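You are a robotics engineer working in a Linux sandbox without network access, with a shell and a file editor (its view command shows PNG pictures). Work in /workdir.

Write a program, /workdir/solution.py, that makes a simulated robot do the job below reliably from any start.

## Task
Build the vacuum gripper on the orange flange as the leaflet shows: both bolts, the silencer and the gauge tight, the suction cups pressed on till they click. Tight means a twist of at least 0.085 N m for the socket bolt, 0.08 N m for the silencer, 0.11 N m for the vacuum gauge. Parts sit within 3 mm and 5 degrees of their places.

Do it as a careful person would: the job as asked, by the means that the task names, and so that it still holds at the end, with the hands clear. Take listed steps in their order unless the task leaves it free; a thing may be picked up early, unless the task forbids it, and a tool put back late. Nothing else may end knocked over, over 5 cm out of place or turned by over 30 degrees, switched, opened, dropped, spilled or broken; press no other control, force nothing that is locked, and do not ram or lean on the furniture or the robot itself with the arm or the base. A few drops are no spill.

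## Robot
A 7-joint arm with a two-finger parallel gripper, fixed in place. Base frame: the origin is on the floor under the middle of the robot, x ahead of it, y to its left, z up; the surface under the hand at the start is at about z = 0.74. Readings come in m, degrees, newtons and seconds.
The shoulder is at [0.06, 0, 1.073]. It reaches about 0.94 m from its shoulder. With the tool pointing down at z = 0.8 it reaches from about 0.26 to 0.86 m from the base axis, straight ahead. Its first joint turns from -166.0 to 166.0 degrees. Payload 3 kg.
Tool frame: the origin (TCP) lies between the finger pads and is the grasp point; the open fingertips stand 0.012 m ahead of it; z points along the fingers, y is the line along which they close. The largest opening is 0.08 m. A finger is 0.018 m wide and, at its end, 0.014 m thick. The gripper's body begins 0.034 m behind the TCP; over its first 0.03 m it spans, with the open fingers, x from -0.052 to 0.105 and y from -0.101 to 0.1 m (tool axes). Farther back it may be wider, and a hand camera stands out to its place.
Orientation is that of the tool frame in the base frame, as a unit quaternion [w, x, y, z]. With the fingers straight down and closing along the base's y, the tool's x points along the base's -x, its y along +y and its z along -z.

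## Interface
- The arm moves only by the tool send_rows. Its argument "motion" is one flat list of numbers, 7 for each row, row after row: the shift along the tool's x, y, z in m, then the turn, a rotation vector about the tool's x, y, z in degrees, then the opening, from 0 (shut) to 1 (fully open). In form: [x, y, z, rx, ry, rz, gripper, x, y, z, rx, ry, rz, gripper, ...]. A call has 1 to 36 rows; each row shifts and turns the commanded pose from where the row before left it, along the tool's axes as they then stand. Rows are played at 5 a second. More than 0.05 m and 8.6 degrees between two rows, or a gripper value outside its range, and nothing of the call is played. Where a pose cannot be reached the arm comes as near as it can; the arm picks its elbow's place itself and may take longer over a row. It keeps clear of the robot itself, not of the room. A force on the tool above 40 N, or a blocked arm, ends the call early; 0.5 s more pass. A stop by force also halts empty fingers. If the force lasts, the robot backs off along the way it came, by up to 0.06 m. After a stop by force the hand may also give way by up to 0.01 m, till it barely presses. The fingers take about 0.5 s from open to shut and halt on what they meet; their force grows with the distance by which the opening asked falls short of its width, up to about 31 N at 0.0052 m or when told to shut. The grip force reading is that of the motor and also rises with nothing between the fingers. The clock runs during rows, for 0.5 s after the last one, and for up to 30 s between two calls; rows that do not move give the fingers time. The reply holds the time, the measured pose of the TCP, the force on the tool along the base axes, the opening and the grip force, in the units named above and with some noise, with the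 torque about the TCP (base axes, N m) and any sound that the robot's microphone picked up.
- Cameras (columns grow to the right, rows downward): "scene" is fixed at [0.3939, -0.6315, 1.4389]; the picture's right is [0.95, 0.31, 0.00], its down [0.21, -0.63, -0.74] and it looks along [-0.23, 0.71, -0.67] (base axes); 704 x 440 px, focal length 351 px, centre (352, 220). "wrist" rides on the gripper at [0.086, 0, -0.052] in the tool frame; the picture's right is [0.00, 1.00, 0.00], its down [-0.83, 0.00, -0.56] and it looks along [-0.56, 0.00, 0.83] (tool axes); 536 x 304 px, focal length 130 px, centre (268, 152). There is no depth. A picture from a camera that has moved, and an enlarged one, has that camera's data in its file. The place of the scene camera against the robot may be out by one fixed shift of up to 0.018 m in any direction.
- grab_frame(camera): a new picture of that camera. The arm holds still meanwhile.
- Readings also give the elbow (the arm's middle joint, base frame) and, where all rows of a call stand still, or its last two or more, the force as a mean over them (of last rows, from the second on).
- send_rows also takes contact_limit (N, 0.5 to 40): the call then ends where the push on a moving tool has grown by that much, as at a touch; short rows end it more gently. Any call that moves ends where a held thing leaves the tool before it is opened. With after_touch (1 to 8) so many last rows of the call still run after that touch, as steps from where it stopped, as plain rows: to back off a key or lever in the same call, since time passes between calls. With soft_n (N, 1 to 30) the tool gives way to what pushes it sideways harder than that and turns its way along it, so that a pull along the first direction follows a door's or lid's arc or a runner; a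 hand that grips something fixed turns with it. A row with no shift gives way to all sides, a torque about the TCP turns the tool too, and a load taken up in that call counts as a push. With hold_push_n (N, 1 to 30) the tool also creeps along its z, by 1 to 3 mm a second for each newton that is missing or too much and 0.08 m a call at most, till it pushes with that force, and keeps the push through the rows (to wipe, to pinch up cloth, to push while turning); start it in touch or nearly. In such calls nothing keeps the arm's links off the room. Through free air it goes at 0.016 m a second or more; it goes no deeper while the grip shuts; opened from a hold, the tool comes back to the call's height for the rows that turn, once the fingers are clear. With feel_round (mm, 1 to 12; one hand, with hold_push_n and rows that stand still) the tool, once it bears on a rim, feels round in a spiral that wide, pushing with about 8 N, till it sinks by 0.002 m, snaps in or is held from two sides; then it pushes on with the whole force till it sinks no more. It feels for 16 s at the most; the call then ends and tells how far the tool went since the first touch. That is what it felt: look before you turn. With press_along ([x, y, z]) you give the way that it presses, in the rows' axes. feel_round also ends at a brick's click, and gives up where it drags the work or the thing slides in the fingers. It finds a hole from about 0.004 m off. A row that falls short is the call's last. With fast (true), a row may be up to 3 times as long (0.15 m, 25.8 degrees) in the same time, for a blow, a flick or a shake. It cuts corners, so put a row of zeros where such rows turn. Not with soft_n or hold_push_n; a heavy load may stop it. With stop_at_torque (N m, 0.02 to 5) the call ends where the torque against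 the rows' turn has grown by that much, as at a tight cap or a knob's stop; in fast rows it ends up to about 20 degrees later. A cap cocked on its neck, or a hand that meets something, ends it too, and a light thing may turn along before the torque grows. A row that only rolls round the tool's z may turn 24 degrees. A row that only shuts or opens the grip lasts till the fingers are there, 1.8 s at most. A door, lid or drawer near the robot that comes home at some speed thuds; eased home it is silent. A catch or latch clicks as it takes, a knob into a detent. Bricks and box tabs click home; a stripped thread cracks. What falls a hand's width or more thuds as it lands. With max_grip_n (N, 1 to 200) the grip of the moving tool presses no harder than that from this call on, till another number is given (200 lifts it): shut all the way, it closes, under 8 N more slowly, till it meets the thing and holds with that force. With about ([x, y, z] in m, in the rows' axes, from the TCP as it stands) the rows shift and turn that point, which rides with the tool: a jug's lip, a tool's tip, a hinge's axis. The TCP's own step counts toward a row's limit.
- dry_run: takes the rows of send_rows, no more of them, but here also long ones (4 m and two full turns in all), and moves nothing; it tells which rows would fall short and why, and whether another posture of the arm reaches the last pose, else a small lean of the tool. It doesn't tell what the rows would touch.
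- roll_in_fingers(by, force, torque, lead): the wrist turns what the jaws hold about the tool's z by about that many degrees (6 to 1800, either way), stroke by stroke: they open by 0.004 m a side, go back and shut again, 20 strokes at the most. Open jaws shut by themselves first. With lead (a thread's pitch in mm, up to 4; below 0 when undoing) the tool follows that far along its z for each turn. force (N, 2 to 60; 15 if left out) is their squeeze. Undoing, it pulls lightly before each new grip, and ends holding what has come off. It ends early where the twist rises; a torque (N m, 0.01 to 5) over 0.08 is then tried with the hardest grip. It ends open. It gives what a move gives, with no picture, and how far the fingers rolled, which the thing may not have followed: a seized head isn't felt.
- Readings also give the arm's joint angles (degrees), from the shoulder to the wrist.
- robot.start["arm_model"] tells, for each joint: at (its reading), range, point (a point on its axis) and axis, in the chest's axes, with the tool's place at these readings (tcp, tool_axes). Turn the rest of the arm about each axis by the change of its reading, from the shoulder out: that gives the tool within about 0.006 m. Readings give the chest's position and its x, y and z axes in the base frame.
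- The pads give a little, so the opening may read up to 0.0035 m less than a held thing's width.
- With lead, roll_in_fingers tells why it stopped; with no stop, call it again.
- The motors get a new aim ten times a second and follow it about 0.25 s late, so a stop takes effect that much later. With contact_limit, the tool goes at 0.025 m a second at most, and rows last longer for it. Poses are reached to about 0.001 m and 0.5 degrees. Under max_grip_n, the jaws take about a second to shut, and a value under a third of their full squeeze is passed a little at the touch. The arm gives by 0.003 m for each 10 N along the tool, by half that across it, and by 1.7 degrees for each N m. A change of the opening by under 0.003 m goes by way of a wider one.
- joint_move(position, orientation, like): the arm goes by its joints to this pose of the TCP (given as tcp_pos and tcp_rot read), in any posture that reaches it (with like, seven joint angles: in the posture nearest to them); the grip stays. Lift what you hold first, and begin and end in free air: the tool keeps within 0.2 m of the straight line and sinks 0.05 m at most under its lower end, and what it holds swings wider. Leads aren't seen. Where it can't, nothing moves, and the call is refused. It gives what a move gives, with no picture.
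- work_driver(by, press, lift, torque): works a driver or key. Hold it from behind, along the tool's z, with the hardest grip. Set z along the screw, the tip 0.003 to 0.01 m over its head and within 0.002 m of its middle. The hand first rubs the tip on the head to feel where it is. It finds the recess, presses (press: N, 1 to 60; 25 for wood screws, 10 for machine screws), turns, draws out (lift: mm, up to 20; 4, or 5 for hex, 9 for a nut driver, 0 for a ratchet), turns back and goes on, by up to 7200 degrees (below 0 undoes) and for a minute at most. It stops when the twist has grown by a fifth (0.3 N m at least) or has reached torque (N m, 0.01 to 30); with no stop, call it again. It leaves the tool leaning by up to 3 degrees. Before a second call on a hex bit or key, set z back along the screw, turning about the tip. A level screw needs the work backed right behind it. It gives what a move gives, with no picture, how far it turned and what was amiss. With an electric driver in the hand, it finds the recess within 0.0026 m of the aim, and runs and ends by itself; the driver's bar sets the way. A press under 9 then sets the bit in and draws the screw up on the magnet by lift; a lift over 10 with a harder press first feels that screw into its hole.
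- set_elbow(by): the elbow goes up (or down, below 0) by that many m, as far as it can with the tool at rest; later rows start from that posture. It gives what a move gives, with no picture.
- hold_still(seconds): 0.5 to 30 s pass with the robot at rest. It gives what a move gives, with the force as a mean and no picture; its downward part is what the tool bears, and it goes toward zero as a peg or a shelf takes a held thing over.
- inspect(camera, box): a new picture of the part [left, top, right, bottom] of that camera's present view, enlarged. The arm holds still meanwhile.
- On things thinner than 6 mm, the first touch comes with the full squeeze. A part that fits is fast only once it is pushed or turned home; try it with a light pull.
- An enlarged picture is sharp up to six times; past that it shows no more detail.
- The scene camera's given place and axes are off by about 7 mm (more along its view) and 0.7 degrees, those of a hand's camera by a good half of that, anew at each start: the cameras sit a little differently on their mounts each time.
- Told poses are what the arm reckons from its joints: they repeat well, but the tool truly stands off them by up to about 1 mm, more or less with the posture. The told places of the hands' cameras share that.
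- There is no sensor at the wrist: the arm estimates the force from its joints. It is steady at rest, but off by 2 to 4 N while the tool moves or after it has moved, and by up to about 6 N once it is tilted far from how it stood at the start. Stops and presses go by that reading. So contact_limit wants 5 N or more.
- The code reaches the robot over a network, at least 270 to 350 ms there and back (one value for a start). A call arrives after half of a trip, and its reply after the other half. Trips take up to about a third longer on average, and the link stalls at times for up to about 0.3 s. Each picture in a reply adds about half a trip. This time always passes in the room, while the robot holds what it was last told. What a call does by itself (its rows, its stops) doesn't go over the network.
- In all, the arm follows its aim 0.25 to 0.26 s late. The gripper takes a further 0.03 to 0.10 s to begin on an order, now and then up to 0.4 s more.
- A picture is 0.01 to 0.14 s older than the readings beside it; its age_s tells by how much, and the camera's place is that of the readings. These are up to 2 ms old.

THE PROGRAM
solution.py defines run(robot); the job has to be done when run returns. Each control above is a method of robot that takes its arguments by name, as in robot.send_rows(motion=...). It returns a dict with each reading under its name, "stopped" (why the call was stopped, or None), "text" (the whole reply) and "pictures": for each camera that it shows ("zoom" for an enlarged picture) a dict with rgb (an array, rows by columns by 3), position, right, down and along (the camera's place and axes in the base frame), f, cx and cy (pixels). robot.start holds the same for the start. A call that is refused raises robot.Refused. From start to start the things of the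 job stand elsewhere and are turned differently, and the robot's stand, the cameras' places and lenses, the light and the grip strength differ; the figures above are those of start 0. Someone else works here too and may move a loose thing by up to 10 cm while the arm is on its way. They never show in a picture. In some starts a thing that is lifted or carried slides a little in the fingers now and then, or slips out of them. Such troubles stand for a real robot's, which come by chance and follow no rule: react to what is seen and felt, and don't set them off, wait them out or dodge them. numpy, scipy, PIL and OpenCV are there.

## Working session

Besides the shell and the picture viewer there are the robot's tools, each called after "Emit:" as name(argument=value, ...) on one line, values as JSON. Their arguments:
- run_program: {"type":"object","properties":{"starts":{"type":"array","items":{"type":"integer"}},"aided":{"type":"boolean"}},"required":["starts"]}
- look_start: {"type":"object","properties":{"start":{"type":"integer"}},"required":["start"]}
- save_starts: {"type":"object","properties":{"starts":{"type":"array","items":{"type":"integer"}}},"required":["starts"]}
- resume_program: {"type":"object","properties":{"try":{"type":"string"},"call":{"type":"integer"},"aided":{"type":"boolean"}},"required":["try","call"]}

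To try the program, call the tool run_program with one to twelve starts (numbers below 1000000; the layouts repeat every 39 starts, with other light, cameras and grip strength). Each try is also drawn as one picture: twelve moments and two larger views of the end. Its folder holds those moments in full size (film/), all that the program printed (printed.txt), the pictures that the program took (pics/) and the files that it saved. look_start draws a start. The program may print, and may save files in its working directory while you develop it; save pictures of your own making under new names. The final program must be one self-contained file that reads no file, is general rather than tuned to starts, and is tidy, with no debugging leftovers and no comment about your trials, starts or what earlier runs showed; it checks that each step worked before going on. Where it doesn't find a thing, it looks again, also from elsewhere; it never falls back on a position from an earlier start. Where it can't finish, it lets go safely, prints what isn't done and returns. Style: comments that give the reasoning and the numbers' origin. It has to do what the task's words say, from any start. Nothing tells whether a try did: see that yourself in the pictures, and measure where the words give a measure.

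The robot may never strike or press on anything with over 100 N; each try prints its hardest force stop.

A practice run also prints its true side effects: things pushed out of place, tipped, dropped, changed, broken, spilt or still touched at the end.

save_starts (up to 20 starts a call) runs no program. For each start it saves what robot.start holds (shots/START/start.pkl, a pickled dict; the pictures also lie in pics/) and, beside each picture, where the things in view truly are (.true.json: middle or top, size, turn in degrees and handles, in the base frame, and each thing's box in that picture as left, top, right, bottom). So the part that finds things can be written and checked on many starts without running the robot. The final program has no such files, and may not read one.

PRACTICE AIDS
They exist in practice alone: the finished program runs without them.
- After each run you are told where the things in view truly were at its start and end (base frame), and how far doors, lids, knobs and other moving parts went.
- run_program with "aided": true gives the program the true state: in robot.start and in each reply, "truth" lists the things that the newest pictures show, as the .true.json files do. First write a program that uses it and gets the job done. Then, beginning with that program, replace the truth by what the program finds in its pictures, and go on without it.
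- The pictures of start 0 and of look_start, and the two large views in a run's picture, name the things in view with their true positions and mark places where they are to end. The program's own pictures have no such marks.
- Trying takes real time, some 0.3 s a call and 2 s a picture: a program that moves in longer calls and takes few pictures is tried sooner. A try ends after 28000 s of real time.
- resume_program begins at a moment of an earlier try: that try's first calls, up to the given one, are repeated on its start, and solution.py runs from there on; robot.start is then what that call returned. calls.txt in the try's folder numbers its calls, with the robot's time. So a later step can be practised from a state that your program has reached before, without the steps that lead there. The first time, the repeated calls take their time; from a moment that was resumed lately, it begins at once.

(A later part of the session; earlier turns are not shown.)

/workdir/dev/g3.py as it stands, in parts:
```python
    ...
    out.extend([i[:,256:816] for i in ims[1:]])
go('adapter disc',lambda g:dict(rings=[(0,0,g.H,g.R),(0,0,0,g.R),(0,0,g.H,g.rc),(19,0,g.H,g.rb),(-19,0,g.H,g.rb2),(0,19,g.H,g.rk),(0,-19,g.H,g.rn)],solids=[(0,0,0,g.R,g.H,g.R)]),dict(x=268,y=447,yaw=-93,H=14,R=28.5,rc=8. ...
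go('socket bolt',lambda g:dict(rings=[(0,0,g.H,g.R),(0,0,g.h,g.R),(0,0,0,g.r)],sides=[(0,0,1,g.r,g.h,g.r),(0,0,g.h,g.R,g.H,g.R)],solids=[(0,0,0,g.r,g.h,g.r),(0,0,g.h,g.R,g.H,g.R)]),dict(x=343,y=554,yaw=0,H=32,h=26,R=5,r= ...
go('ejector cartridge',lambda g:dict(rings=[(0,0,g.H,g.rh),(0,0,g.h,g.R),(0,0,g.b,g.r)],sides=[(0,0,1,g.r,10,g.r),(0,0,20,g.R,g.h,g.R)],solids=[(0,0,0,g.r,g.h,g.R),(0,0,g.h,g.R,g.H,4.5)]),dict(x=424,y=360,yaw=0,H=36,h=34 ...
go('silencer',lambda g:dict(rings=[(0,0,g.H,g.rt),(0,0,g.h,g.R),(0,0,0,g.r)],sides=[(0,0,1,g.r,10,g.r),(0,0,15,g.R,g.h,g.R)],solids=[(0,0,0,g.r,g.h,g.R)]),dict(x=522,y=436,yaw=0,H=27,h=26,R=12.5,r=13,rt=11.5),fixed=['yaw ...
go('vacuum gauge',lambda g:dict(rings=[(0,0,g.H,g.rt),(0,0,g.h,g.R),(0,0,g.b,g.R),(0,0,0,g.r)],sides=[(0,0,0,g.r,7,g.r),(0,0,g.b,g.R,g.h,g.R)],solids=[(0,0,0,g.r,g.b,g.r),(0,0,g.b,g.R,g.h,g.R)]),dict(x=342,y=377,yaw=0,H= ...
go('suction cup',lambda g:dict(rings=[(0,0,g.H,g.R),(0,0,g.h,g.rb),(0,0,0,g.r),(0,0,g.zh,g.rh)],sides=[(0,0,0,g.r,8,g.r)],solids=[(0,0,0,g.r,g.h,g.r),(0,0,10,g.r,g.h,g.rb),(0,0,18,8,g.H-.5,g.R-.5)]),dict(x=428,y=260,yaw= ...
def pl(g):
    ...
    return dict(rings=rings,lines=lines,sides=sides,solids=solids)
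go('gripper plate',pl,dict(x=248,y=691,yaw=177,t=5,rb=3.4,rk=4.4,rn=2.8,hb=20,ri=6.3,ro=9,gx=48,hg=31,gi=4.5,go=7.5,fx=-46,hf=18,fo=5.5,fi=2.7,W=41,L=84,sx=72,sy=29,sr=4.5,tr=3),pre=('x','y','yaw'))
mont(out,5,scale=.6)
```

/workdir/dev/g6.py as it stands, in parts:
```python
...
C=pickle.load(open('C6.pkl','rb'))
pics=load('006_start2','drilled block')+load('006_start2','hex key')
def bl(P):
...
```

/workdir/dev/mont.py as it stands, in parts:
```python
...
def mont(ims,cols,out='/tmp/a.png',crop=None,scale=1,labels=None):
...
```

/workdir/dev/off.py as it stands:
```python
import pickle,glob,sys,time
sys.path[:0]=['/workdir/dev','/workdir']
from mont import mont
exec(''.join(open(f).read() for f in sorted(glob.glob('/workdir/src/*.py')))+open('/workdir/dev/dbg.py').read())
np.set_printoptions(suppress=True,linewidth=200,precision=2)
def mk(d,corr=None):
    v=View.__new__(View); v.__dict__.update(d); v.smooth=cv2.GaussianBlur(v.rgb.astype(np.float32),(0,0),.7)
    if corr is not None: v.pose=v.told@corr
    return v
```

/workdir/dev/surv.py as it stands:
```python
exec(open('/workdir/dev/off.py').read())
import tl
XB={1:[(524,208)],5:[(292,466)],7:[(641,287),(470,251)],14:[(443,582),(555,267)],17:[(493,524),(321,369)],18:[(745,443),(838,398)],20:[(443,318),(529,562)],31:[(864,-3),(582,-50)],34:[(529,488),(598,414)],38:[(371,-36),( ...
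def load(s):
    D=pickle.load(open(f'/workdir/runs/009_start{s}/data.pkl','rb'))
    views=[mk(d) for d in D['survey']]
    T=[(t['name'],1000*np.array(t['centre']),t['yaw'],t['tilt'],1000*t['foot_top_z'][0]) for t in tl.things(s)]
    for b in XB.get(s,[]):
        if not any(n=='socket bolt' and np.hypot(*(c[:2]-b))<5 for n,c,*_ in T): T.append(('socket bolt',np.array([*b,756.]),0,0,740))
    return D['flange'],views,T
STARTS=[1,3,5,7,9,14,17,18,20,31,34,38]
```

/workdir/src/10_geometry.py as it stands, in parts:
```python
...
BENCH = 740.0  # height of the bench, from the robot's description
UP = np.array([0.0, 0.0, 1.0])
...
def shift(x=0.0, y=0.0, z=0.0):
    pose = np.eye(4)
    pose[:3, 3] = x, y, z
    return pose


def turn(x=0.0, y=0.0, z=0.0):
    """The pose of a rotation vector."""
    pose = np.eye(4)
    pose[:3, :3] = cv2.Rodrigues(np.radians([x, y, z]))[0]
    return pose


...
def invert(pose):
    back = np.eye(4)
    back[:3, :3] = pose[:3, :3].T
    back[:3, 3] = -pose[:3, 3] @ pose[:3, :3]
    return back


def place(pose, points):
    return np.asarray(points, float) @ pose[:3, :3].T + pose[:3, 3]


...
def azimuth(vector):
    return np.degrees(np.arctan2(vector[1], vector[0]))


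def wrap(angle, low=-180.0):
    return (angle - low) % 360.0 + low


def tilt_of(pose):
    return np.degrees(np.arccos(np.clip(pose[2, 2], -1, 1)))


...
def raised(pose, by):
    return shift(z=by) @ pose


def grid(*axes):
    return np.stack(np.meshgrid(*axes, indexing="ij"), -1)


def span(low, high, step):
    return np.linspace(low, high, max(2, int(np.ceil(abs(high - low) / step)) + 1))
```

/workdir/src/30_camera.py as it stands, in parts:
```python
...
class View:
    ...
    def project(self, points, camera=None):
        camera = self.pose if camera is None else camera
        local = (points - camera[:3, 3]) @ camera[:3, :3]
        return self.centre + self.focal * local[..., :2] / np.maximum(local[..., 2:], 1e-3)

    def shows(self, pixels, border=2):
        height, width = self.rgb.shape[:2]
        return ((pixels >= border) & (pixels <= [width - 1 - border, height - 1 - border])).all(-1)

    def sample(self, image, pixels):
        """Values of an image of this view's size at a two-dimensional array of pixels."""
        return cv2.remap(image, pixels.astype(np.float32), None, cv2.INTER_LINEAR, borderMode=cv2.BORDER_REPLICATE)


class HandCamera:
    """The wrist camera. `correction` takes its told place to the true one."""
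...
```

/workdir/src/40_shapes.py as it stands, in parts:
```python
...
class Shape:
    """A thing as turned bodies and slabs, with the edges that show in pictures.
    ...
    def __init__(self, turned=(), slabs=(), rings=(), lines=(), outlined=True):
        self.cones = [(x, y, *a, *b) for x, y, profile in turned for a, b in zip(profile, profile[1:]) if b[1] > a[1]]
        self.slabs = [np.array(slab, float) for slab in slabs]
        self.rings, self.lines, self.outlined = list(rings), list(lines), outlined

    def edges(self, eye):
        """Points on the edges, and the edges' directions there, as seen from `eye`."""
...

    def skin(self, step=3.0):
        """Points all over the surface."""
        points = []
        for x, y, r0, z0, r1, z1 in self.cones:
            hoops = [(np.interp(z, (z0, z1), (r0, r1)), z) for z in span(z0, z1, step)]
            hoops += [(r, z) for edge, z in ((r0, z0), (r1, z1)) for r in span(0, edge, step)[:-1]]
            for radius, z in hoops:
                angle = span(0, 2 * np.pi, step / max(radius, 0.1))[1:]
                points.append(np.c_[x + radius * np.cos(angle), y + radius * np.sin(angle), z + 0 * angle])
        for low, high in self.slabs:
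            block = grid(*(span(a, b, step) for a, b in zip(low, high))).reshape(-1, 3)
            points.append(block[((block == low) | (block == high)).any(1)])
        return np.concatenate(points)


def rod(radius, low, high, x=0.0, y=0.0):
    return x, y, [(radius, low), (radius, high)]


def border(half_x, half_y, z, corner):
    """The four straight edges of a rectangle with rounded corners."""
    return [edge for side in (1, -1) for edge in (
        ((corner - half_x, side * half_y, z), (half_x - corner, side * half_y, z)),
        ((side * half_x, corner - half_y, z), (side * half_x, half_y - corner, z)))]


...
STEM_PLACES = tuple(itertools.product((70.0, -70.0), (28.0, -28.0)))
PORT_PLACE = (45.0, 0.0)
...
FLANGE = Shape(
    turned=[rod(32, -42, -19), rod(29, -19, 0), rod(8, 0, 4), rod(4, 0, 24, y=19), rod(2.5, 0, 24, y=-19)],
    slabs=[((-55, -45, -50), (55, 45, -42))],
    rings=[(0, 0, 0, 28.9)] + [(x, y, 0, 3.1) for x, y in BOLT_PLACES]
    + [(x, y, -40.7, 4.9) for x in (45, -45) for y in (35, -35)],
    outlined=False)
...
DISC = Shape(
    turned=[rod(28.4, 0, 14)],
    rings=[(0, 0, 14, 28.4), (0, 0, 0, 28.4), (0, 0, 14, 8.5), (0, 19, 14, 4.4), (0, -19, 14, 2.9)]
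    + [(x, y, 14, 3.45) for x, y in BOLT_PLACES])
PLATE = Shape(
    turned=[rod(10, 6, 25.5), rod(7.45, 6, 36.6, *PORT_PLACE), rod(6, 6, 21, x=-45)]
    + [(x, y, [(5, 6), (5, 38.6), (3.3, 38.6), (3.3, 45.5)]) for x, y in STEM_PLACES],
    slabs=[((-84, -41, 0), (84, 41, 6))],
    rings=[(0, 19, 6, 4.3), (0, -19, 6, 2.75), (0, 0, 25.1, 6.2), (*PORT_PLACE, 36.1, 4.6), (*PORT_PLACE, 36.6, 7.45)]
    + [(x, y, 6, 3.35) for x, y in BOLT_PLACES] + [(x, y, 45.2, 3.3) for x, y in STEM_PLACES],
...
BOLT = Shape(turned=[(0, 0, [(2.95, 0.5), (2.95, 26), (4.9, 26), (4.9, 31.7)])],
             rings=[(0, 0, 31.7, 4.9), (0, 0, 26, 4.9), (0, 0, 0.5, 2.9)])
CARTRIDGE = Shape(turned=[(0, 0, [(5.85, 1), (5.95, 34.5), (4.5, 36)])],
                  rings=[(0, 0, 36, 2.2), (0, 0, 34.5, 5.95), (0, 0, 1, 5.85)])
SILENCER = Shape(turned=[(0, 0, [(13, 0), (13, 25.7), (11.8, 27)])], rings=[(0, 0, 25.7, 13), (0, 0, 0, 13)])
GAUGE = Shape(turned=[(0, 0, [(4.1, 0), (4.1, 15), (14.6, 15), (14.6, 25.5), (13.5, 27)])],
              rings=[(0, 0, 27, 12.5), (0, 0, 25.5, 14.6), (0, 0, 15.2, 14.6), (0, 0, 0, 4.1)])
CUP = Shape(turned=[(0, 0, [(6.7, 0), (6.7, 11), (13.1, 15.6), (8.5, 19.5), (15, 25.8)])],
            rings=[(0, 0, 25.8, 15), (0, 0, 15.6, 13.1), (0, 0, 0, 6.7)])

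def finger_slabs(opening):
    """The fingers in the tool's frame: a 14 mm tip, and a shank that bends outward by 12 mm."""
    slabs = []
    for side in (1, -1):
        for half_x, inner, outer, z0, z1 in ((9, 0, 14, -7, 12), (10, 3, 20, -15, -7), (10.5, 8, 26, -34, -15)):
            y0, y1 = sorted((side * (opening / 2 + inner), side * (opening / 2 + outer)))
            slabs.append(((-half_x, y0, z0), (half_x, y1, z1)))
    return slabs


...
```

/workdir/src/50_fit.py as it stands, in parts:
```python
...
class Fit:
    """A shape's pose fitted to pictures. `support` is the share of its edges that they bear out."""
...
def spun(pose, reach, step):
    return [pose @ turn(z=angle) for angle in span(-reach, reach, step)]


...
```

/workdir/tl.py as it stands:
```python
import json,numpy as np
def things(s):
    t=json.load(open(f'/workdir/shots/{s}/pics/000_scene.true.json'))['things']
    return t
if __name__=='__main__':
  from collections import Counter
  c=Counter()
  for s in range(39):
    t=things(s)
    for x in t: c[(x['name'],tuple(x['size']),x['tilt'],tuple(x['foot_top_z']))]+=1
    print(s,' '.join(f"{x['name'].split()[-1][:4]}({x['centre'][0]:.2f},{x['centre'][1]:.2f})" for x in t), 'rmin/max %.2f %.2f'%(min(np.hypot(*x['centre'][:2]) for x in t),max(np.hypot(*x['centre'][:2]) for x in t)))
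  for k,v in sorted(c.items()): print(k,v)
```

View /tmp/a.png

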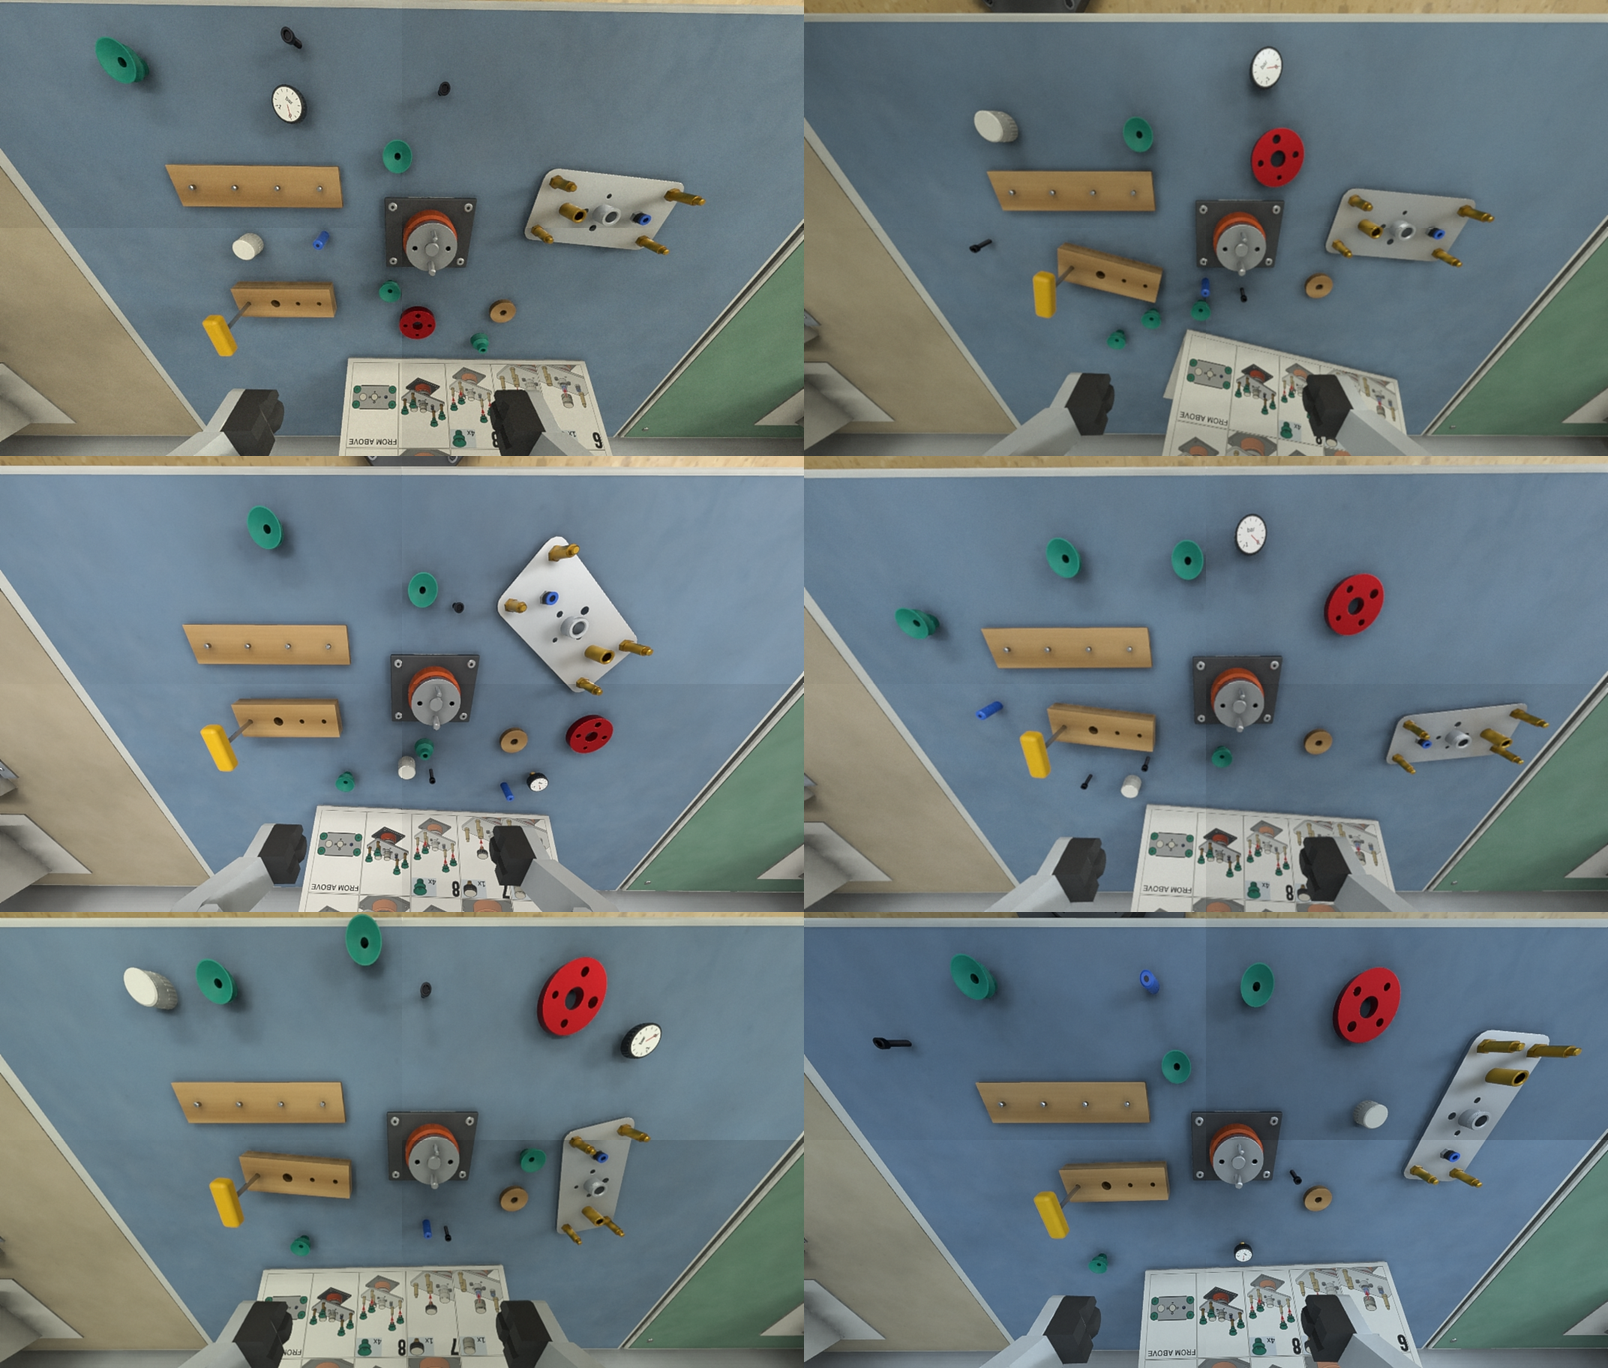

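```bash
cd /workdir && python3 - <<'E'
s=open('src/40_shapes.py').read()
s=s.replace('''

def finger_slabs(opening):''','''
KEY = Shape(turned=[rod(2.8, 0, 78)], slabs=[((-9, -28, 78), (9, 28, 96))], rings=[(0, 0, 0.3, 2.7)])
KEY_SEAT = shift(50, 0, 5)  # where the key's tip stands in the drilled block
BLOCK = Shape(slabs=[((-68, -24, 0), (68, 24, 22))], lines=border(68, 24, 22, 3),
              rings=[(x, 0, 22, radius) for x, radius in ((50, 3.3), (12, 6.3), (-20, 3.2), (-50, 3.2))])
BOARD = Shape(turned=[rod(3, 6, 15, x) for x in (-69, -23, 23, 69)], slabs=[((-95, -22, 0), (95, 22, 6))],
              lines=border(95, 22, 6, 3), outlined=False)
STAND = Shape(turned=[rod(19, 0, 10)], rings=[(0, 0, 10, 19), (0, 0, 10, 4.4)])
LEAFLET = Shape(slabs=[((-215, 0, 0), (215, 3, 318))])  # its frame leans back with it


def finger_slabs(opening):''')
s=s.replace('''        self.rings, self.lines, self.outlined = list(rings), list(lines), outlined
''','''        self.rings, self.lines, self.outlined = list(rings), list(lines), outlined
        self.length = max([cone[5] for cone in self.cones] + [high[2] for _, high in self.slabs])
''')
s=s.replace('''    def skin(self, step=3.0):
        """Points all over the surface."""
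        points = []
        for x, y, r0, z0, r1, z1 in self.cones:
            hoops = [(np.interp(z, (z0, z1), (r0, r1)), z) for z in span(z0, z1, step)]
            hoops += [(r, z) for edge, z in ((r0, z0), (r1, z1)) for r in span(0, edge, step)[:-1]]
            for radius, z in hoops:
                angle = span(0, 2 * np.pi, step / max(radius, 0.1))[1:]
                points.append(np.c_[x + radius * np.cos(angle), y + radius * np.sin(angle), z + 0 * angle])
        for low, high in self.slabs:
            block = grid(*(span(a, b, step) for a, b in zip(low, high))).reshape(-1, 3)
            points.append(block[((block == low) | (block == high)).any(1)])
        return np.concatenate(points)
''','''    def pieces(self, step):
        """For each of its convex pieces, points all over the surface."""
        for x, y, r0, z0, r1, z1 in self.cones:
            levels = [(np.interp(z, (z0, z1), (r0, r1)), z) for z in span(z0, z1, step)]
            levels += [(r, z) for edge, z in ((r0, z0), (r1, z1)) for r in span(0, edge, step)[:-1]]
            yield np.concatenate([hoop(radius, z, x, y, step) for radius, z in levels])
        for low, high in self.slabs:
            block = grid(*(span(a, b, step) for a, b in zip(low, high))).reshape(-1, 3)
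            yield block[((block == low) | (block == high)).any(1)]

    def skin(self, step=4.0):
        return np.concatenate(list(self.pieces(step)))


def hoop(radius, z, x=0.0, y=0.0, step=6.0):
    angle = np.linspace(0, 2 * np.pi, max(int(2 * np.pi * radius / step), 6 if radius else 1), endpoint=False)
    return np.c_[x + radius * np.cos(angle), y + radius * np.sin(angle), z + 0 * angle]


def dots(xs, ys, zs):
    return grid(xs, ys, zs).reshape(-1, 3).astype(float)
''')
open('src/40_shapes.py','w').write(s)
E
cat > src/60_find.py <<'E'
# ---------------------------------------------------------------- finding the things

SEEN, CLOTH, RED, GREEN, BLUE, YELLOW, BRASS, WOOD, WHITE, GREY, BLACK = (1 << bit for bit in range(11))
ANY_PAINT = (1 << 11) - 1


def tints(view):
    """Logarithms of brightness, of red against green and of blue against green."""
    red, green, blue = np.moveaxis(np.log(view.smooth + 8), -1, 0)
    return np.dstack([green, red - green, blue - green])


def sort_paints(view, cloth):
    """Mark each pixel with its paints. They are told against the bench's blue, which cancels the light.

    The bounds lie about midway between the values that the paints take in pictures.
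    """
    tint = tints(view)
    bare = np.abs(tint[..., 1:] - cloth[1:]).max(-1) < 0.08
    light, red, blue = np.moveaxis(tint - (np.median(tint[bare], 0) if bare.mean() > 0.02 else cloth), -1, 0)
    neutral = (np.abs(red - 0.15) < 0.1) & (np.abs(blue + 0.13) < 0.12)
    warm = (red > 0.22) & (red < 0.6)
    view.paints = (SEEN + CLOTH * ((np.abs(red + 0.02) < 0.09) & (np.abs(blue - 0.03) < 0.1) & (light > -0.75))
                   + RED * (red > 0.9) + GREEN * ((red < -0.4) & (blue < 0.0)) + BLUE * ((red < -0.15) & (blue > 0.28))
                   + YELLOW * (warm & (blue < -1.0)) + BRASS * (warm & (blue < -0.55))
                   + WOOD * (warm & (blue < -0.28) & (blue > -0.75))
                   + WHITE * (neutral & (light > 0.15)) + GREY * (neutral & (light > -0.7))
                   + BLACK * ((light < -0.7) & (np.abs(red) < 0.35) & (np.abs(blue) < 0.25))).astype(np.uint16)


def paints_at(view, points):
    """The paints that a picture shows at these points; 0 where it tells nothing."""
    pixels = view.project(points)
    shown = view.shows(pixels, 0)
    column, row = np.moveaxis(np.rint(pixels * shown[..., None]).astype(int), -1, 0)
    return view.paints[row, column] * shown


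def wipe(view, shape, pose, paints=ANY_PAINT):
    """Take the pixels that a known thing explains out of the search for others."""
    cover = np.zeros(view.paints.shape, np.uint8)
    for piece in shape.pieces(6.0):
        points = place(pose, piece)
        points = points[(points - view.pose[:3, 3]) @ view.pose[:3, 2] > 5]
        if len(points):
            cv2.fillConvexPoly(cover, cv2.convexHull(np.rint(view.project(points)).astype(np.int32)), 1)
    cover = cv2.dilate(cover, np.ones((5, 5), np.uint8)) > 0
    view.paints[cover & (view.paints & paints > 0)] = 0


class Kind:
    """A kind of thing.

    patches: (paint, points) that tell it in pictures; the first is the one that is looked for.
    paints:  all that it shows.
    tilts:   the angles of its axis from upright at which it can rest on the bench.
    spin:    after how many degrees about its axis it looks the same again; 0 if it is round.
    """

    def __init__(self, name, shape, patches, paints, tilts=(0,), spin=0):
        self.name, self.shape, self.patches, self.paints, self.spin = name, shape, patches, paints, spin
        self.skin = shape.skin(4.0 if shape.length < 100 else 10.0)
        self.middle = np.array([0, 0, shape.length / 2])
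        self.rests = []
        for tilt in tilts:
            rest = turn(x=-tilt) @ shift(*-self.middle)
            self.rests.append(raised(rest, -place(rest, self.skin)[:, 2].min()))

    def likeness(self, poses, views):
        """For each pose, how far the pictures show the patches in their paints (0 to 1)."""
        poses, product = np.array(poses), 1.0
        for paint, points in self.patches:
            world = points @ poses[:, :3, :3].transpose(0, 2, 1) + poses[:, None, :3, 3]
            seen = np.concatenate([paints_at(view, world) for view in views], 1)
            # A patch that is hidden in nearly all pictures counts as half missing.
            doubt = 0.2 * len(points)
            product = product * ((seen & paint > 0).sum(1) + doubt / 2) / ((seen > 0).sum(1) + doubt)
        return product ** (1 / len(self.patches))


class Thing:
    def __init__(self, kind, pose):
        self.kind, self.pose, self.mounted = kind, pose, False

    @property
    def middle(self):
        return place(self.pose, self.kind.middle)

    @property
    def skin(self):
        return place(self.pose, self.kind.skin)

    @property
    def body(self):
        return self.kind.shape, self.pose


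def around(half_x, half_y):
    """Points on the bench round a rectangle."""
    return np.r_[dots(span(-half_x, half_x, 30), (-half_y, half_y), [0]), dots((-half_x, half_x), span(-half_y, half_y, 8), [0])]


def hoops(*levels):
    return np.concatenate([hoop(radius, z) for radius, z in levels])


METAL = WHITE | GREY | BLACK
flange_kind = Kind("flange", FLANGE, [], METAL | WOOD | BRASS)
leaflet_kind = Kind("leaflet", LEAFLET, [(GREY, dots(span(-208, 208, 26), [0], (5, 12, 60))),
                                         (CLOTH, np.r_[dots(span(-208, 208, 26), [-6], [-4]),
                                                       dots((-223, 223), [0], span(4, 40, 6))])], ANY_PAINT, [34], 360)
key_kind = Kind("hex key", KEY, [(YELLOW, dots((-6, 6), span(-25, 25, 7), (81, 93)))], YELLOW | BRASS | GREY | BLACK, spin=180)
block_kind = Kind("drilled block", BLOCK, [(WOOD, dots(span(-64, 64, 16), (-20, -10, 10, 20), (3, 21))),
                                           (YELLOW, place(KEY_SEAT, hoops((5, 82), (5, 92))))], WOOD | BRASS | BLACK, spin=360)
board_kind = Kind("peg board", BOARD, [(WOOD, dots(span(-91, 91, 13), (-18, -8, 8, 18), [6]))], WOOD | METAL, spin=180)
stand_kind = Kind("gauge stand", STAND, [(WOOD, hoops((9, 10), (17, 10))), (CLOTH, hoops((30, 5)))], WOOD | BRASS | BLACK)
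plate_kind = Kind("gripper plate", PLATE,
                  [(BRASS, np.concatenate([dots([x], [y], span(12, 42, 6)) for x, y in STEM_PLACES])),
                   (BRASS, hoop(5, 20, *PORT_PLACE, 3)), (GREY, dots(span(-78, 78, 13), (-37, -14, 14, 37), [6]))],
                  METAL | BRASS | WOOD | BLUE, spin=360)
disc_kind = Kind("adapter disc", DISC, [(RED, hoops((12.5, 14), (26, 14), (26, 2)))], RED | BLACK)
cup_kind = Kind("suction cup", CUP, [(GREEN, hoops((5, 2), (5, 7), (11, 15.6), (8, 22), (13.5, 25)))], GREEN | BLACK, (0, 180, 80))
gauge_kind = Kind("vacuum gauge", GAUGE, [(WHITE | BLACK, hoops((5, 27), (10, 27), (13, 17), (13, 22))),
                                          (BLACK, hoops((14, 17), (14, 24))), (METAL | BRASS, hoops((2, 3), (2, 9)))],
                  METAL | BRASS | WOOD, (0, 180, 90, 55))
silencer_kind = Kind("silencer", SILENCER, [(GREY, hoops((5, 27), (11, 26), (11.5, 14), (11.5, 2)))], METAL, (0, 180, 90))
cartridge_kind = Kind("ejector cartridge", CARTRIDGE, [(BLUE, hoops(*[(4, z) for z in span(2, 34, 5)]))], BLUE | BLACK, (0, 180, 90))
bolt_kind = Kind("socket bolt", BOLT, [(BLACK, hoops(*[(1.2, z) for z in span(2, 24, 4)], (3.2, 27), (3.2, 31)))], BLACK, (0, 180, 86))

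# Large things come first, since they explain pixels that look like the small ones.
INVENTORY = ((block_kind, 1), (board_kind, 1), (plate_kind, 1), (disc_kind, 1), (stand_kind, 1), (cup_kind, 4),
             (gauge_kind, 1), (silencer_kind, 1), (cartridge_kind, 1), (bolt_kind, 2))


def floor_at(points, things):
    """The height of what would bear a part at these places: the bench, or a flat thing on it."""
    floor = np.full(points.shape[:-1], BENCH)
    for thing in things:
        local = place(invert(thing.pose), points)[..., :2]
        for low, high in thing.kind.shape.slabs if thing.kind not in (key_kind, leaflet_kind) else ():
            over = ((local > low[:2]) & (local < high[:2])).all(-1)
            floor[over] = np.maximum(floor[over], thing.pose[2, 3] + high[2])
    return floor


def sweep(kind, rest, spot, views, reach, spin=360):
    """The likest pose of a thing that rests near `spot`, and its likeness."""
    size = np.ptp(place(rest, kind.skin)[:, :2], axis=0).max() / 2
    turning = kind.spin or 0 < tilt_of(rest) < 179
    swing = spin / 2 if turning else 0
    while True:
        step = reach / 4
        twist = np.degrees(step / size)
        offsets = dots(span(-reach, reach, step), span(-reach, reach, step), [0])
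        poses = np.array([spot @ turn(z=angle) for angle in (span(-swing, swing, twist) if swing else [0])])
        poses = np.repeat(poses[None], len(offsets), 0)
        poses[..., :3, 3] += offsets[:, None]
        poses = poses.reshape(-1, 4, 4)
        scores = kind.likeness(poses @ rest, views)
        # Of poses that score alike, the middle one is the best guess.
        best = poses[scores >= scores.max() - 0.005]
        spot = best[np.linalg.norm(best[:, :3, 3] - best[:, :3, 3].mean(0), axis=1).argmin()]
        if step < 1.2:
            return spot @ rest, scores.max()
        reach, swing = 1.4 * step, 1.4 * twist * bool(swing)


def settle(kind, pose, views, things, reaches=(2.5, 1.5, 1.0, 0.7)):
    """Fit a resting thing by its edges: it may shift and turn on the bench, but hardly rise."""
    level = invert(pose) @ shift(*place(pose, kind.middle))
    turning = kind.spin or 1 < tilt_of(pose) < 179
    near = [thing.body for thing in things if np.linalg.norm(thing.middle - pose[:3, 3]) < 200]
    return Fit(kind.shape, pose, views, (4, 4, 1.5, 0, 0, 5 * bool(turning)), near, reaches, level)


class Search:
    """Finds things on the bench in a set of painted views, round those that are known."""

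    STEP = 3.0

    def __init__(self, views, flange, known):
        self.views, self.things = views, []
        # The bench is 1.3 m wide and 0.7 m deep, with the flange near its middle.
        self.ground = place(flange, grid(span(-600, 700, self.STEP), span(-400, 450, self.STEP), [-50])[:, :, 0])
        cloth = sum(paints_at(view, self.ground) & CLOTH > 0 for view in views) > 0
        patches, _ = ndimage.label(ndimage.binary_opening(cloth, iterations=3))
        largest = np.argwhere(patches == np.bincount(patches.ravel())[1:].argmax() + 1)
        area = cv2.fillConvexPoly(np.zeros(cloth.shape, np.uint8), cv2.convexHull(largest[:, ::-1].astype(np.int32)), 1)
        self.area = ndimage.binary_erosion(area, iterations=3)
        for thing in known:
            self.add(thing)

    def add(self, thing):
        self.things.append(thing)
        for view in self.views:
            wipe(view, *thing.body, thing.kind.paints)

    def spots(self, kind, count):
        """Places where all views agree on the kind's paint."""
        paint, points = kind.patches[0]
        floor = self.ground.copy()
        floor[..., 2] = floor_at(floor, self.things)
        votes = 0
        for rest in kind.rests:
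            seen = np.array([paints_at(view, floor + UP * place(rest, points)[:, 2].mean()) for view in self.views])
            votes = np.maximum(votes, ((seen & paint > 0).sum(0) / ((seen > 0).sum(0) + 0.5)) ** 2)
        size = np.linalg.norm(points[:, :2], axis=1).mean() / self.STEP
        votes = ndimage.gaussian_filter(votes * self.area, max(0.7, 0.7 * size))
        peaks = (votes == ndimage.maximum_filter(votes, int(size) + 5)) & (votes > 0.15 * votes.max())
        return floor[peaks][np.argsort(-votes[peaks])[:count]]

    def find(self, kind, count):
        """Add up to `count` things of a kind."""
        guesses = []
        for spot in self.spots(kind, count + 3):
            reach = 40 if kind.spin else 12
            for rest in kind.rests:
                pose, likeness = sweep(kind, rest, shift(*spot), self.views, reach)
                if likeness > 0.45:
                    fit = settle(kind, pose, self.views, self.things)
                    guesses.append((likeness * (0.3 + fit.support), Thing(kind, fit.pose)))
        self.guesses = sorted(guesses, key=lambda guess: -guess[0])
        for merit, thing in self.guesses:
            if count and merit > 0.4 and kind.likeness([thing.pose], self.views)[0] > 0.45 and all(
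                    np.linalg.norm(thing.middle - other.middle) > 10 for other in self.things):
                thing.merit = merit
                self.add(thing)
                count -= 1
                if kind is block_kind:
                    seat = thing.pose @ KEY_SEAT
                    poses = spun(seat, 90, 2)
                    self.add(Thing(key_kind, poses[int(np.argmax(key_kind.likeness(poses, self.views)))]))
E
cat > dev/t1.py <<'E'
exec(open('/workdir/dev/surv.py').read())
ims=[]
for s in [int(a) for a in sys.argv[1:]] or STARTS:
    F,views,T=load(s); t0=time.time()
    v=views[1]; px=v.project(place(F,grid(span(-200,300,10),span(-200,150,10),[-50])[:,:,0]))
    cloth=np.median(v.sample(tints(v),px)[v.shows(px)],0)
    for v in views:
        sort_paints(v,cloth); wipe(v,Shape(slabs=finger_slabs(80)),v.told@invert(HandCamera.MOUNT))
    S=Search(views,F,[Thing(flange_kind,F)])
    pose,l=sweep(leaflet_kind,turn(x=-34),F@shift(0,220,-50),views,100,60)
    out=[f'leaf {l:.2f} {(invert(F)@pose)[:2,3].round(0)} {azimuth((invert(F)@pose)[:,0]):.0f}']
    S.add(Thing(leaflet_kind,pose))
    for kind,n in INVENTORY:
        S.find(kind,n)
        got=[t for t in S.things if t.kind is kind]
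        rest=[m for m,t in S.guesses if all(np.linalg.norm(t.middle-g.middle)>15 for g in got)]
        txt=''
        for t in got:
            c=[(np.linalg.norm(c[:2]-t.middle[:2]),tilt,yaw) for nm,c,yaw,tilt,z in T if nm==kind.name]
            d,tilt,yaw=min(c) if c else (0,0,0)
            alt=[m for m,g in S.guesses if np.linalg.norm(t.middle-g.middle)<15 and abs(tilt_of(g.pose)-tilt_of(t.pose))>5]
            bad=d>2.5 or abs(tilt-tilt_of(t.pose))>5 or (kind.spin and abs(wrap((azimuth(t.pose[:,0])-yaw)*360/kind.spin))>6)
            txt+=f" {t.merit:.2f}"+(f"/{max(alt):.2f}" if alt else '')+(f"!!({d:.0f},{tilt_of(t.pose):.0f})" if bad else '')
        out.append(kind.name.split()[-1][:4]+txt+(' MISSING' if len(got)<n else '')+(f' x{max(rest):.2f}' if rest else ''))
    print(s,f'{time.time()-t0:.0f}s',' | '.join(out))
    im=views[1].rgb.copy()
    for t in S.things:
        for p in views[1].project(t.skin[::3]): cv2.circle(im,(int(p[0]),int(p[1])),0,(255,0,255))
    ims.append(im)
mont(ims[:4],2,scale=.75)
E
python3 dev/t1.py
```

```text
1 5s leaf 0.96 [-34. 159.] 13 | bloc 1.23 x0.37 | boar 1.07 | plat 1.04 | disc 0.82 x0.33 | stan 1.19 | cup 1.12/0.60 1.11/0.69 1.10/0.58 1.06/0.61 | gaug 0.73/0.46 x0.36 | sile 1.24/1.24!!(1,180) x0.35 | cart 0.98/0.96 | bolt 1.09/0.69!!(104,0) 1.05/0.62 x0.68
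3 5s leaf 0.97 [-80. 229.] 1 | bloc 1.23!!(0,0) | boar 1.24!!(0,0) | plat 1.07 | disc 0.89 x0.34 | stan 1.24 | cup 1.19/0.57 1.07/0.64 1.07/0.53 1.03/0.52 | gaug 0.74/0.48 | sile 1.24/1.23!!(1,180) x0.53 | cart 1.22/1.21 x0.45 | bolt 1.03/0.79 0.97/0.62 x0.57
5 5s leaf 0.96 [-35. 199.] 5 | bloc 1.20 x0.39 | boar 1.26 | plat MISSING x0.32 | disc 0.95 x0.30 | stan 1.24 | cup 1.16/0.62 1.14/0.60 1.12/0.63 1.00/0.45 | gaug 0.71/0.62 x0.31 | sile 1.20/1.20!!(1,180) x0.53 | cart 1.20/1.20 x0.55 | bolt 1.17/0.69 1.11/0.61 x0.78
7 5s leaf 0.96 [-35. 211.] 8 | bloc 1.21 x0.42 | boar 1.21 | plat 1.08!!(3,0) | disc 1.03 x0.64 | stan 1.24 | cup 1.15/0.72 1.05/0.56 1.03/0.53 1.01/0.48 | gaug 0.77/0.62 | sile 1.23/1.23 x0.36 | cart 1.01/0.97 | bolt 1.17/0.68 1.14/0.55 x0.60
9 5s leaf 0.94 [-124.  223.] -17 | bloc 1.22!!(0,0) x0.37 | boar 1.24 | plat MISSING x0.27 | disc 0.85 x0.29 | stan 1.24 | cup 1.19/0.72 1.18/0.57 1.17/0.60 1.08/0.47 | gaug MISSING x0.29 | sile 1.23/1.22 x0.63 | cart 1.23/1.23!!(1,180) x0.52 | bolt 1.12/0.70 1.12/0.64 x0.62
14 5s leaf 0.96 [-32. 217.] -7 | bloc 1.22!!(0,0) x0.31 | boar 1.24!!(0,0) | plat MISSING x0.31 | disc 0.95 x0.32 | stan 1.24 | cup 1.20/0.56 1.18/0.70 1.16/0.59 1.14/0.57 | gaug 0.74/0.56 x0.38 | sile 1.20/1.19!!(0,180) x0.58 | cart 1.08/1.04 x0.48 | bolt 1.19/0.65 1.19/0.69 x0.49
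17 5s leaf 0.97 [-17. 225.] -2 | bloc 1.23 x0.38 | boar 1.26 | plat 1.06 | disc 0.91 x0.31 | stan 1.24 | cup 1.21/0.66 1.13/0.49 1.12/0.65 0.97/0.50 | gaug 0.75/0.60 | sile 1.24/1.23!!(1,180) x0.40 | cart 1.22/1.22!!(0,180) x0.57 | bolt 1.21/0.68 1.18/0.65 x0.44
18 5s leaf 0.97 [-62. 224.] -5 | bloc 1.19!!(0,0) x0.41 | boar 1.25 | plat 1.07 | disc 0.90 x0.29 | stan 1.24 | cup 1.17/0.56 1.13/0.64 1.05/0.48 1.05/0.49 | gaug 0.74/0.42 | sile 1.24/1.24!!(1,180) x0.34 | cart 1.23/1.23!!(1,180) | bolt 1.17/0.70 1.04/0.69 x0.43
20 5s leaf 0.96 [ 70. 196.] 8 | bloc 1.09 x0.37 | boar 1.01 | plat 0.99 | disc 0.77 x0.25 | stan 1.20 | cup 1.07/0.61 0.98/0.59 0.93/0.51 0.82/0.50 | gaug 0.71/0.58 | sile 1.17/1.17!!(2,180) x0.33 | cart 1.02/1.01!!(1,180) x0.46 | bolt 1.09/0.68 0.86/0.66 x0.50
31 5s leaf 0.96 [ 75. 215.] 3 | bloc 1.23!!(0,0) x0.49 | boar 1.26 | plat 1.06 | disc 0.92 x0.30 | stan 1.23 | cup 1.23/0.62 1.12/0.62 1.11/0.47 1.01/0.45 | gaug 0.79/0.51 | sile 1.20/1.20 x0.35 | cart 1.21/1.20!!(1,180) x0.49 | bolt 1.18/0.66 1.12/0.63 x0.42
34 6s leaf 0.97 [-32. 231.] -8 | bloc 1.17 x0.35 | boar 1.17 | plat 1.06 | disc 0.89 x0.31 | stan 1.24 | cup 1.18/0.63 1.17/0.67 1.13/0.51 1.06/0.53 | gaug 0.78/0.54 x0.42 | sile 1.21/1.20!!(1,180) x0.51 | cart 1.00/0.93 x0.51 | bolt 1.21/0.70 1.19/0.69 x0.52
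38 5s leaf 0.96 [-63. 215.] 4 | bloc 1.24 x0.35 | boar 1.26 | plat MISSING x0.31 | disc 0.89 x0.24 | stan 1.23 | cup 1.21/0.62 1.06/0.52 1.02/0.46 0.97/0.41 | gaug 0.69/0.56 x0.31 | sile 1.21/1.20!!(1,180) x0.57 | cart 1.14/1.13 | bolt 1.17/0.59 1.16/0.62 x0.68
```

```bash
cd /workdir && python3 - <<'E'
s=open('src/60_find.py').read()
s=s.replace('''SEEN, CLOTH, RED, GREEN, BLUE, YELLOW, BRASS, WOOD, WHITE, GREY, BLACK = (1 << bit for bit in range(11))
ANY_PAINT = (1 << 11) - 1''','''SEEN, CLOTH, RED, GREEN, BLUE, YELLOW, BRASS, WOOD, WHITE, GREY, DARK, BLACK = (1 << bit for bit in range(12))
ANY_PAINT = (1 << 12) - 1''')
s=s.replace('''                   + BLACK * ((light < -0.7) & (np.abs(red) < 0.35) & (np.abs(blue) < 0.25))).astype(np.uint16)''','''                   + DARK * (dull & (light < -0.35)) + BLACK * (dull & (light < -0.7))).astype(np.uint16)''')
s=s.replace('''    warm = (red''','''    dull = (np.abs(red) < 0.35) & (np.abs(blue) < 0.25)
    warm = (red''')
s=s.replace('''[(BRASS, np.concatenate([dots([x], [y], span(12, 42, 6)) for x, y in STEM_PLACES])),
                   (BRASS, hoop(5, 20, *PORT_PLACE, 3)), (GREY, dots(span(-78, 78, 13), (-37, -14, 14, 37), [6]))],''','''[(GREY, dots(span(-78, 78, 13), (-37, -14, 14, 37), [6])), (BRASS, hoop(5, 20, *PORT_PLACE, 3)),
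                   (BRASS, np.concatenate([dots([x], [y], span(12, 42, 6)) for x, y in STEM_PLACES]))],''')
s=s.replace('''[(WHITE | BLACK, hoops((5, 27), (10, 27), (13, 17), (13, 22))),
                                          (BLACK, hoops((14, 17), (14, 24))), (METAL | BRASS, hoops((2, 3), (2, 9)))],''','''[(WHITE | DARK, hoops((5, 27), (10, 27), (13, 17), (13, 22))),
                                          (DARK, hoops((14.2, 18), (14.2, 25))), (WHITE, hoops((6, 27), (10.5, 27)))],''')
s=s.replace("guesses.append((likeness * (0.3 + fit.support), Thing(kind, fit.pose)))","""# Where two ways of standing look alike, upright is the likelier.
                    merit = likeness * (0.3 + fit.support) * (1.0 if tilt_of(rest) < 1 else 0.9)
                    guesses.append((merit, Thing(kind, fit.pose)))""")
open('src/60_find.py','w').write(s)
s=open('dev/t1.py').read()
s=s.replace('''f"!!({d:.0f},{tilt_of(t.pose):.0f})"''','''f"!!({d:.0f},{tilt_of(t.pose):.0f},{azimuth(t.pose[:,0])-yaw:.0f})"''').replace("*360/kind.spin))>6","*4))>8").replace("if alt else ''","if alt and kind in (gauge_kind,) else ''").replace("out=[f'leaf","out=[] and [f'leaf")
open('dev/t1.py','w').write(s)
E
python3 dev/t1.py
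```

```text
1 6s bloc 1.23 x0.37 | boar 1.07 | plat 1.04 | disc 0.82 x0.33 | stan 1.19 | cup 1.12 1.11 1.10 1.06 | gaug 0.88/0.45 x0.38 | sile 1.24 x0.33 | cart 0.98 | bolt 1.09!!(104,0,0) 1.05 x0.61
3 6s bloc 1.23!!(0,0,-135) | boar 1.24!!(0,0,-135) | plat 1.08 x0.30 | disc 0.89 x0.34 | stan 1.24 | cup 1.19 1.07 1.03 0.96 | gaug 0.89/0.43 x0.39 | sile 1.23 x0.48 | cart 1.22 x0.41 | bolt 1.03 0.97 x0.52
5 6s bloc 1.20 x0.39 | boar 1.26 | plat 1.07 | disc 0.95 x0.30 | stan 1.24 | cup 1.16 1.12 1.03 1.00 | gaug 0.82/0.51 x0.47 | sile 1.20 x0.32 | cart 1.20 x0.49 | bolt 1.17 1.11 x0.70
7 5s bloc 1.21 x0.42 | boar 1.21 | plat 1.09!!(3,0,-0) | disc 1.03 x0.64 | stan 1.24 | cup 1.15 1.05 1.03 1.01 | gaug 0.85/0.54 | sile 1.23 x0.32 | cart 1.01 | bolt 1.17 1.14 x0.54
9 6s bloc 1.22!!(0,0,-107) x0.37 | boar 1.24 | plat 1.06 x0.23 | disc 0.85 x0.29 | stan 1.24 | cup 1.19 1.18 1.17 1.08 | gaug 0.83/0.47 x0.37 | sile 1.23 x0.31 | cart 1.23 x0.47 | bolt 1.12 1.12 x0.55
14 5s bloc 1.22!!(0,0,-33) x0.31 | boar 1.24!!(0,0,-45) | plat 1.05 x0.32 | disc 0.95 x0.32 | stan 1.24 | cup 1.20 1.18 1.14 1.04 | gaug 0.82/0.45 x0.42 | sile 1.19 x0.31 | cart 1.08 x0.43 | bolt 1.19 1.19 x0.44
17 5s bloc 1.23 x0.38 | boar 1.26 | plat 1.05 | disc 0.91 x0.31 | stan 1.24 | cup 1.21 1.13 1.01 0.97 | gaug 0.82/0.49 x0.29 | sile 1.23 x0.36 | cart 1.22 x0.51 | bolt 1.21 1.18 x0.42
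18 6s bloc 1.19!!(0,0,-53) x0.41 | boar 1.25 | plat 1.07 x0.29 | disc 0.90 x0.29 | stan 1.24 | cup 1.17 1.13 1.05 1.05 | gaug 0.87/0.47 x0.37 | sile 1.24 x0.30 | cart 1.23 x0.53 | bolt 1.17 1.04 x0.43
20 5s bloc 1.09 x0.37 | boar 1.01 | plat 0.98 | disc 0.77 x0.25 | stan 1.20 | cup 1.07 0.98 0.93 0.74 | gaug 0.79/0.58 x0.29 | sile 1.17 x0.29 | cart 1.01 x0.42 | bolt 1.09 0.86 x0.45
31 5s bloc 1.23!!(0,0,-95) x0.49 | boar 1.26 | plat 1.06 | disc 0.92 x0.30 | stan 1.23 | cup 1.23 1.12 1.11 1.01 | gaug 0.96/0.48 x0.41 | sile 1.20 x0.32 | cart 1.20 x0.44 | bolt 1.18 1.12 x0.42
34 7s bloc 1.17 x0.35 | boar 1.17 | plat 1.05 x0.30 | disc 0.89 x0.31 | stan 1.24 | cup 1.18 1.17 1.13 1.06 | gaug 0.83/0.58 x0.51 | sile 1.20 x0.50 | cart 1.00 x0.51 | bolt 1.21 1.19 x0.48
38 5s bloc 1.24 x0.35 | boar 1.26 | plat 1.07 | disc 0.89 x0.24 | stan 1.23 | cup 1.21 1.06 1.02 0.97 | gaug 0.80/0.54 x0.44 | sile 1.20 x0.29 | cart 1.14 | bolt 1.17 1.16 x0.61
```

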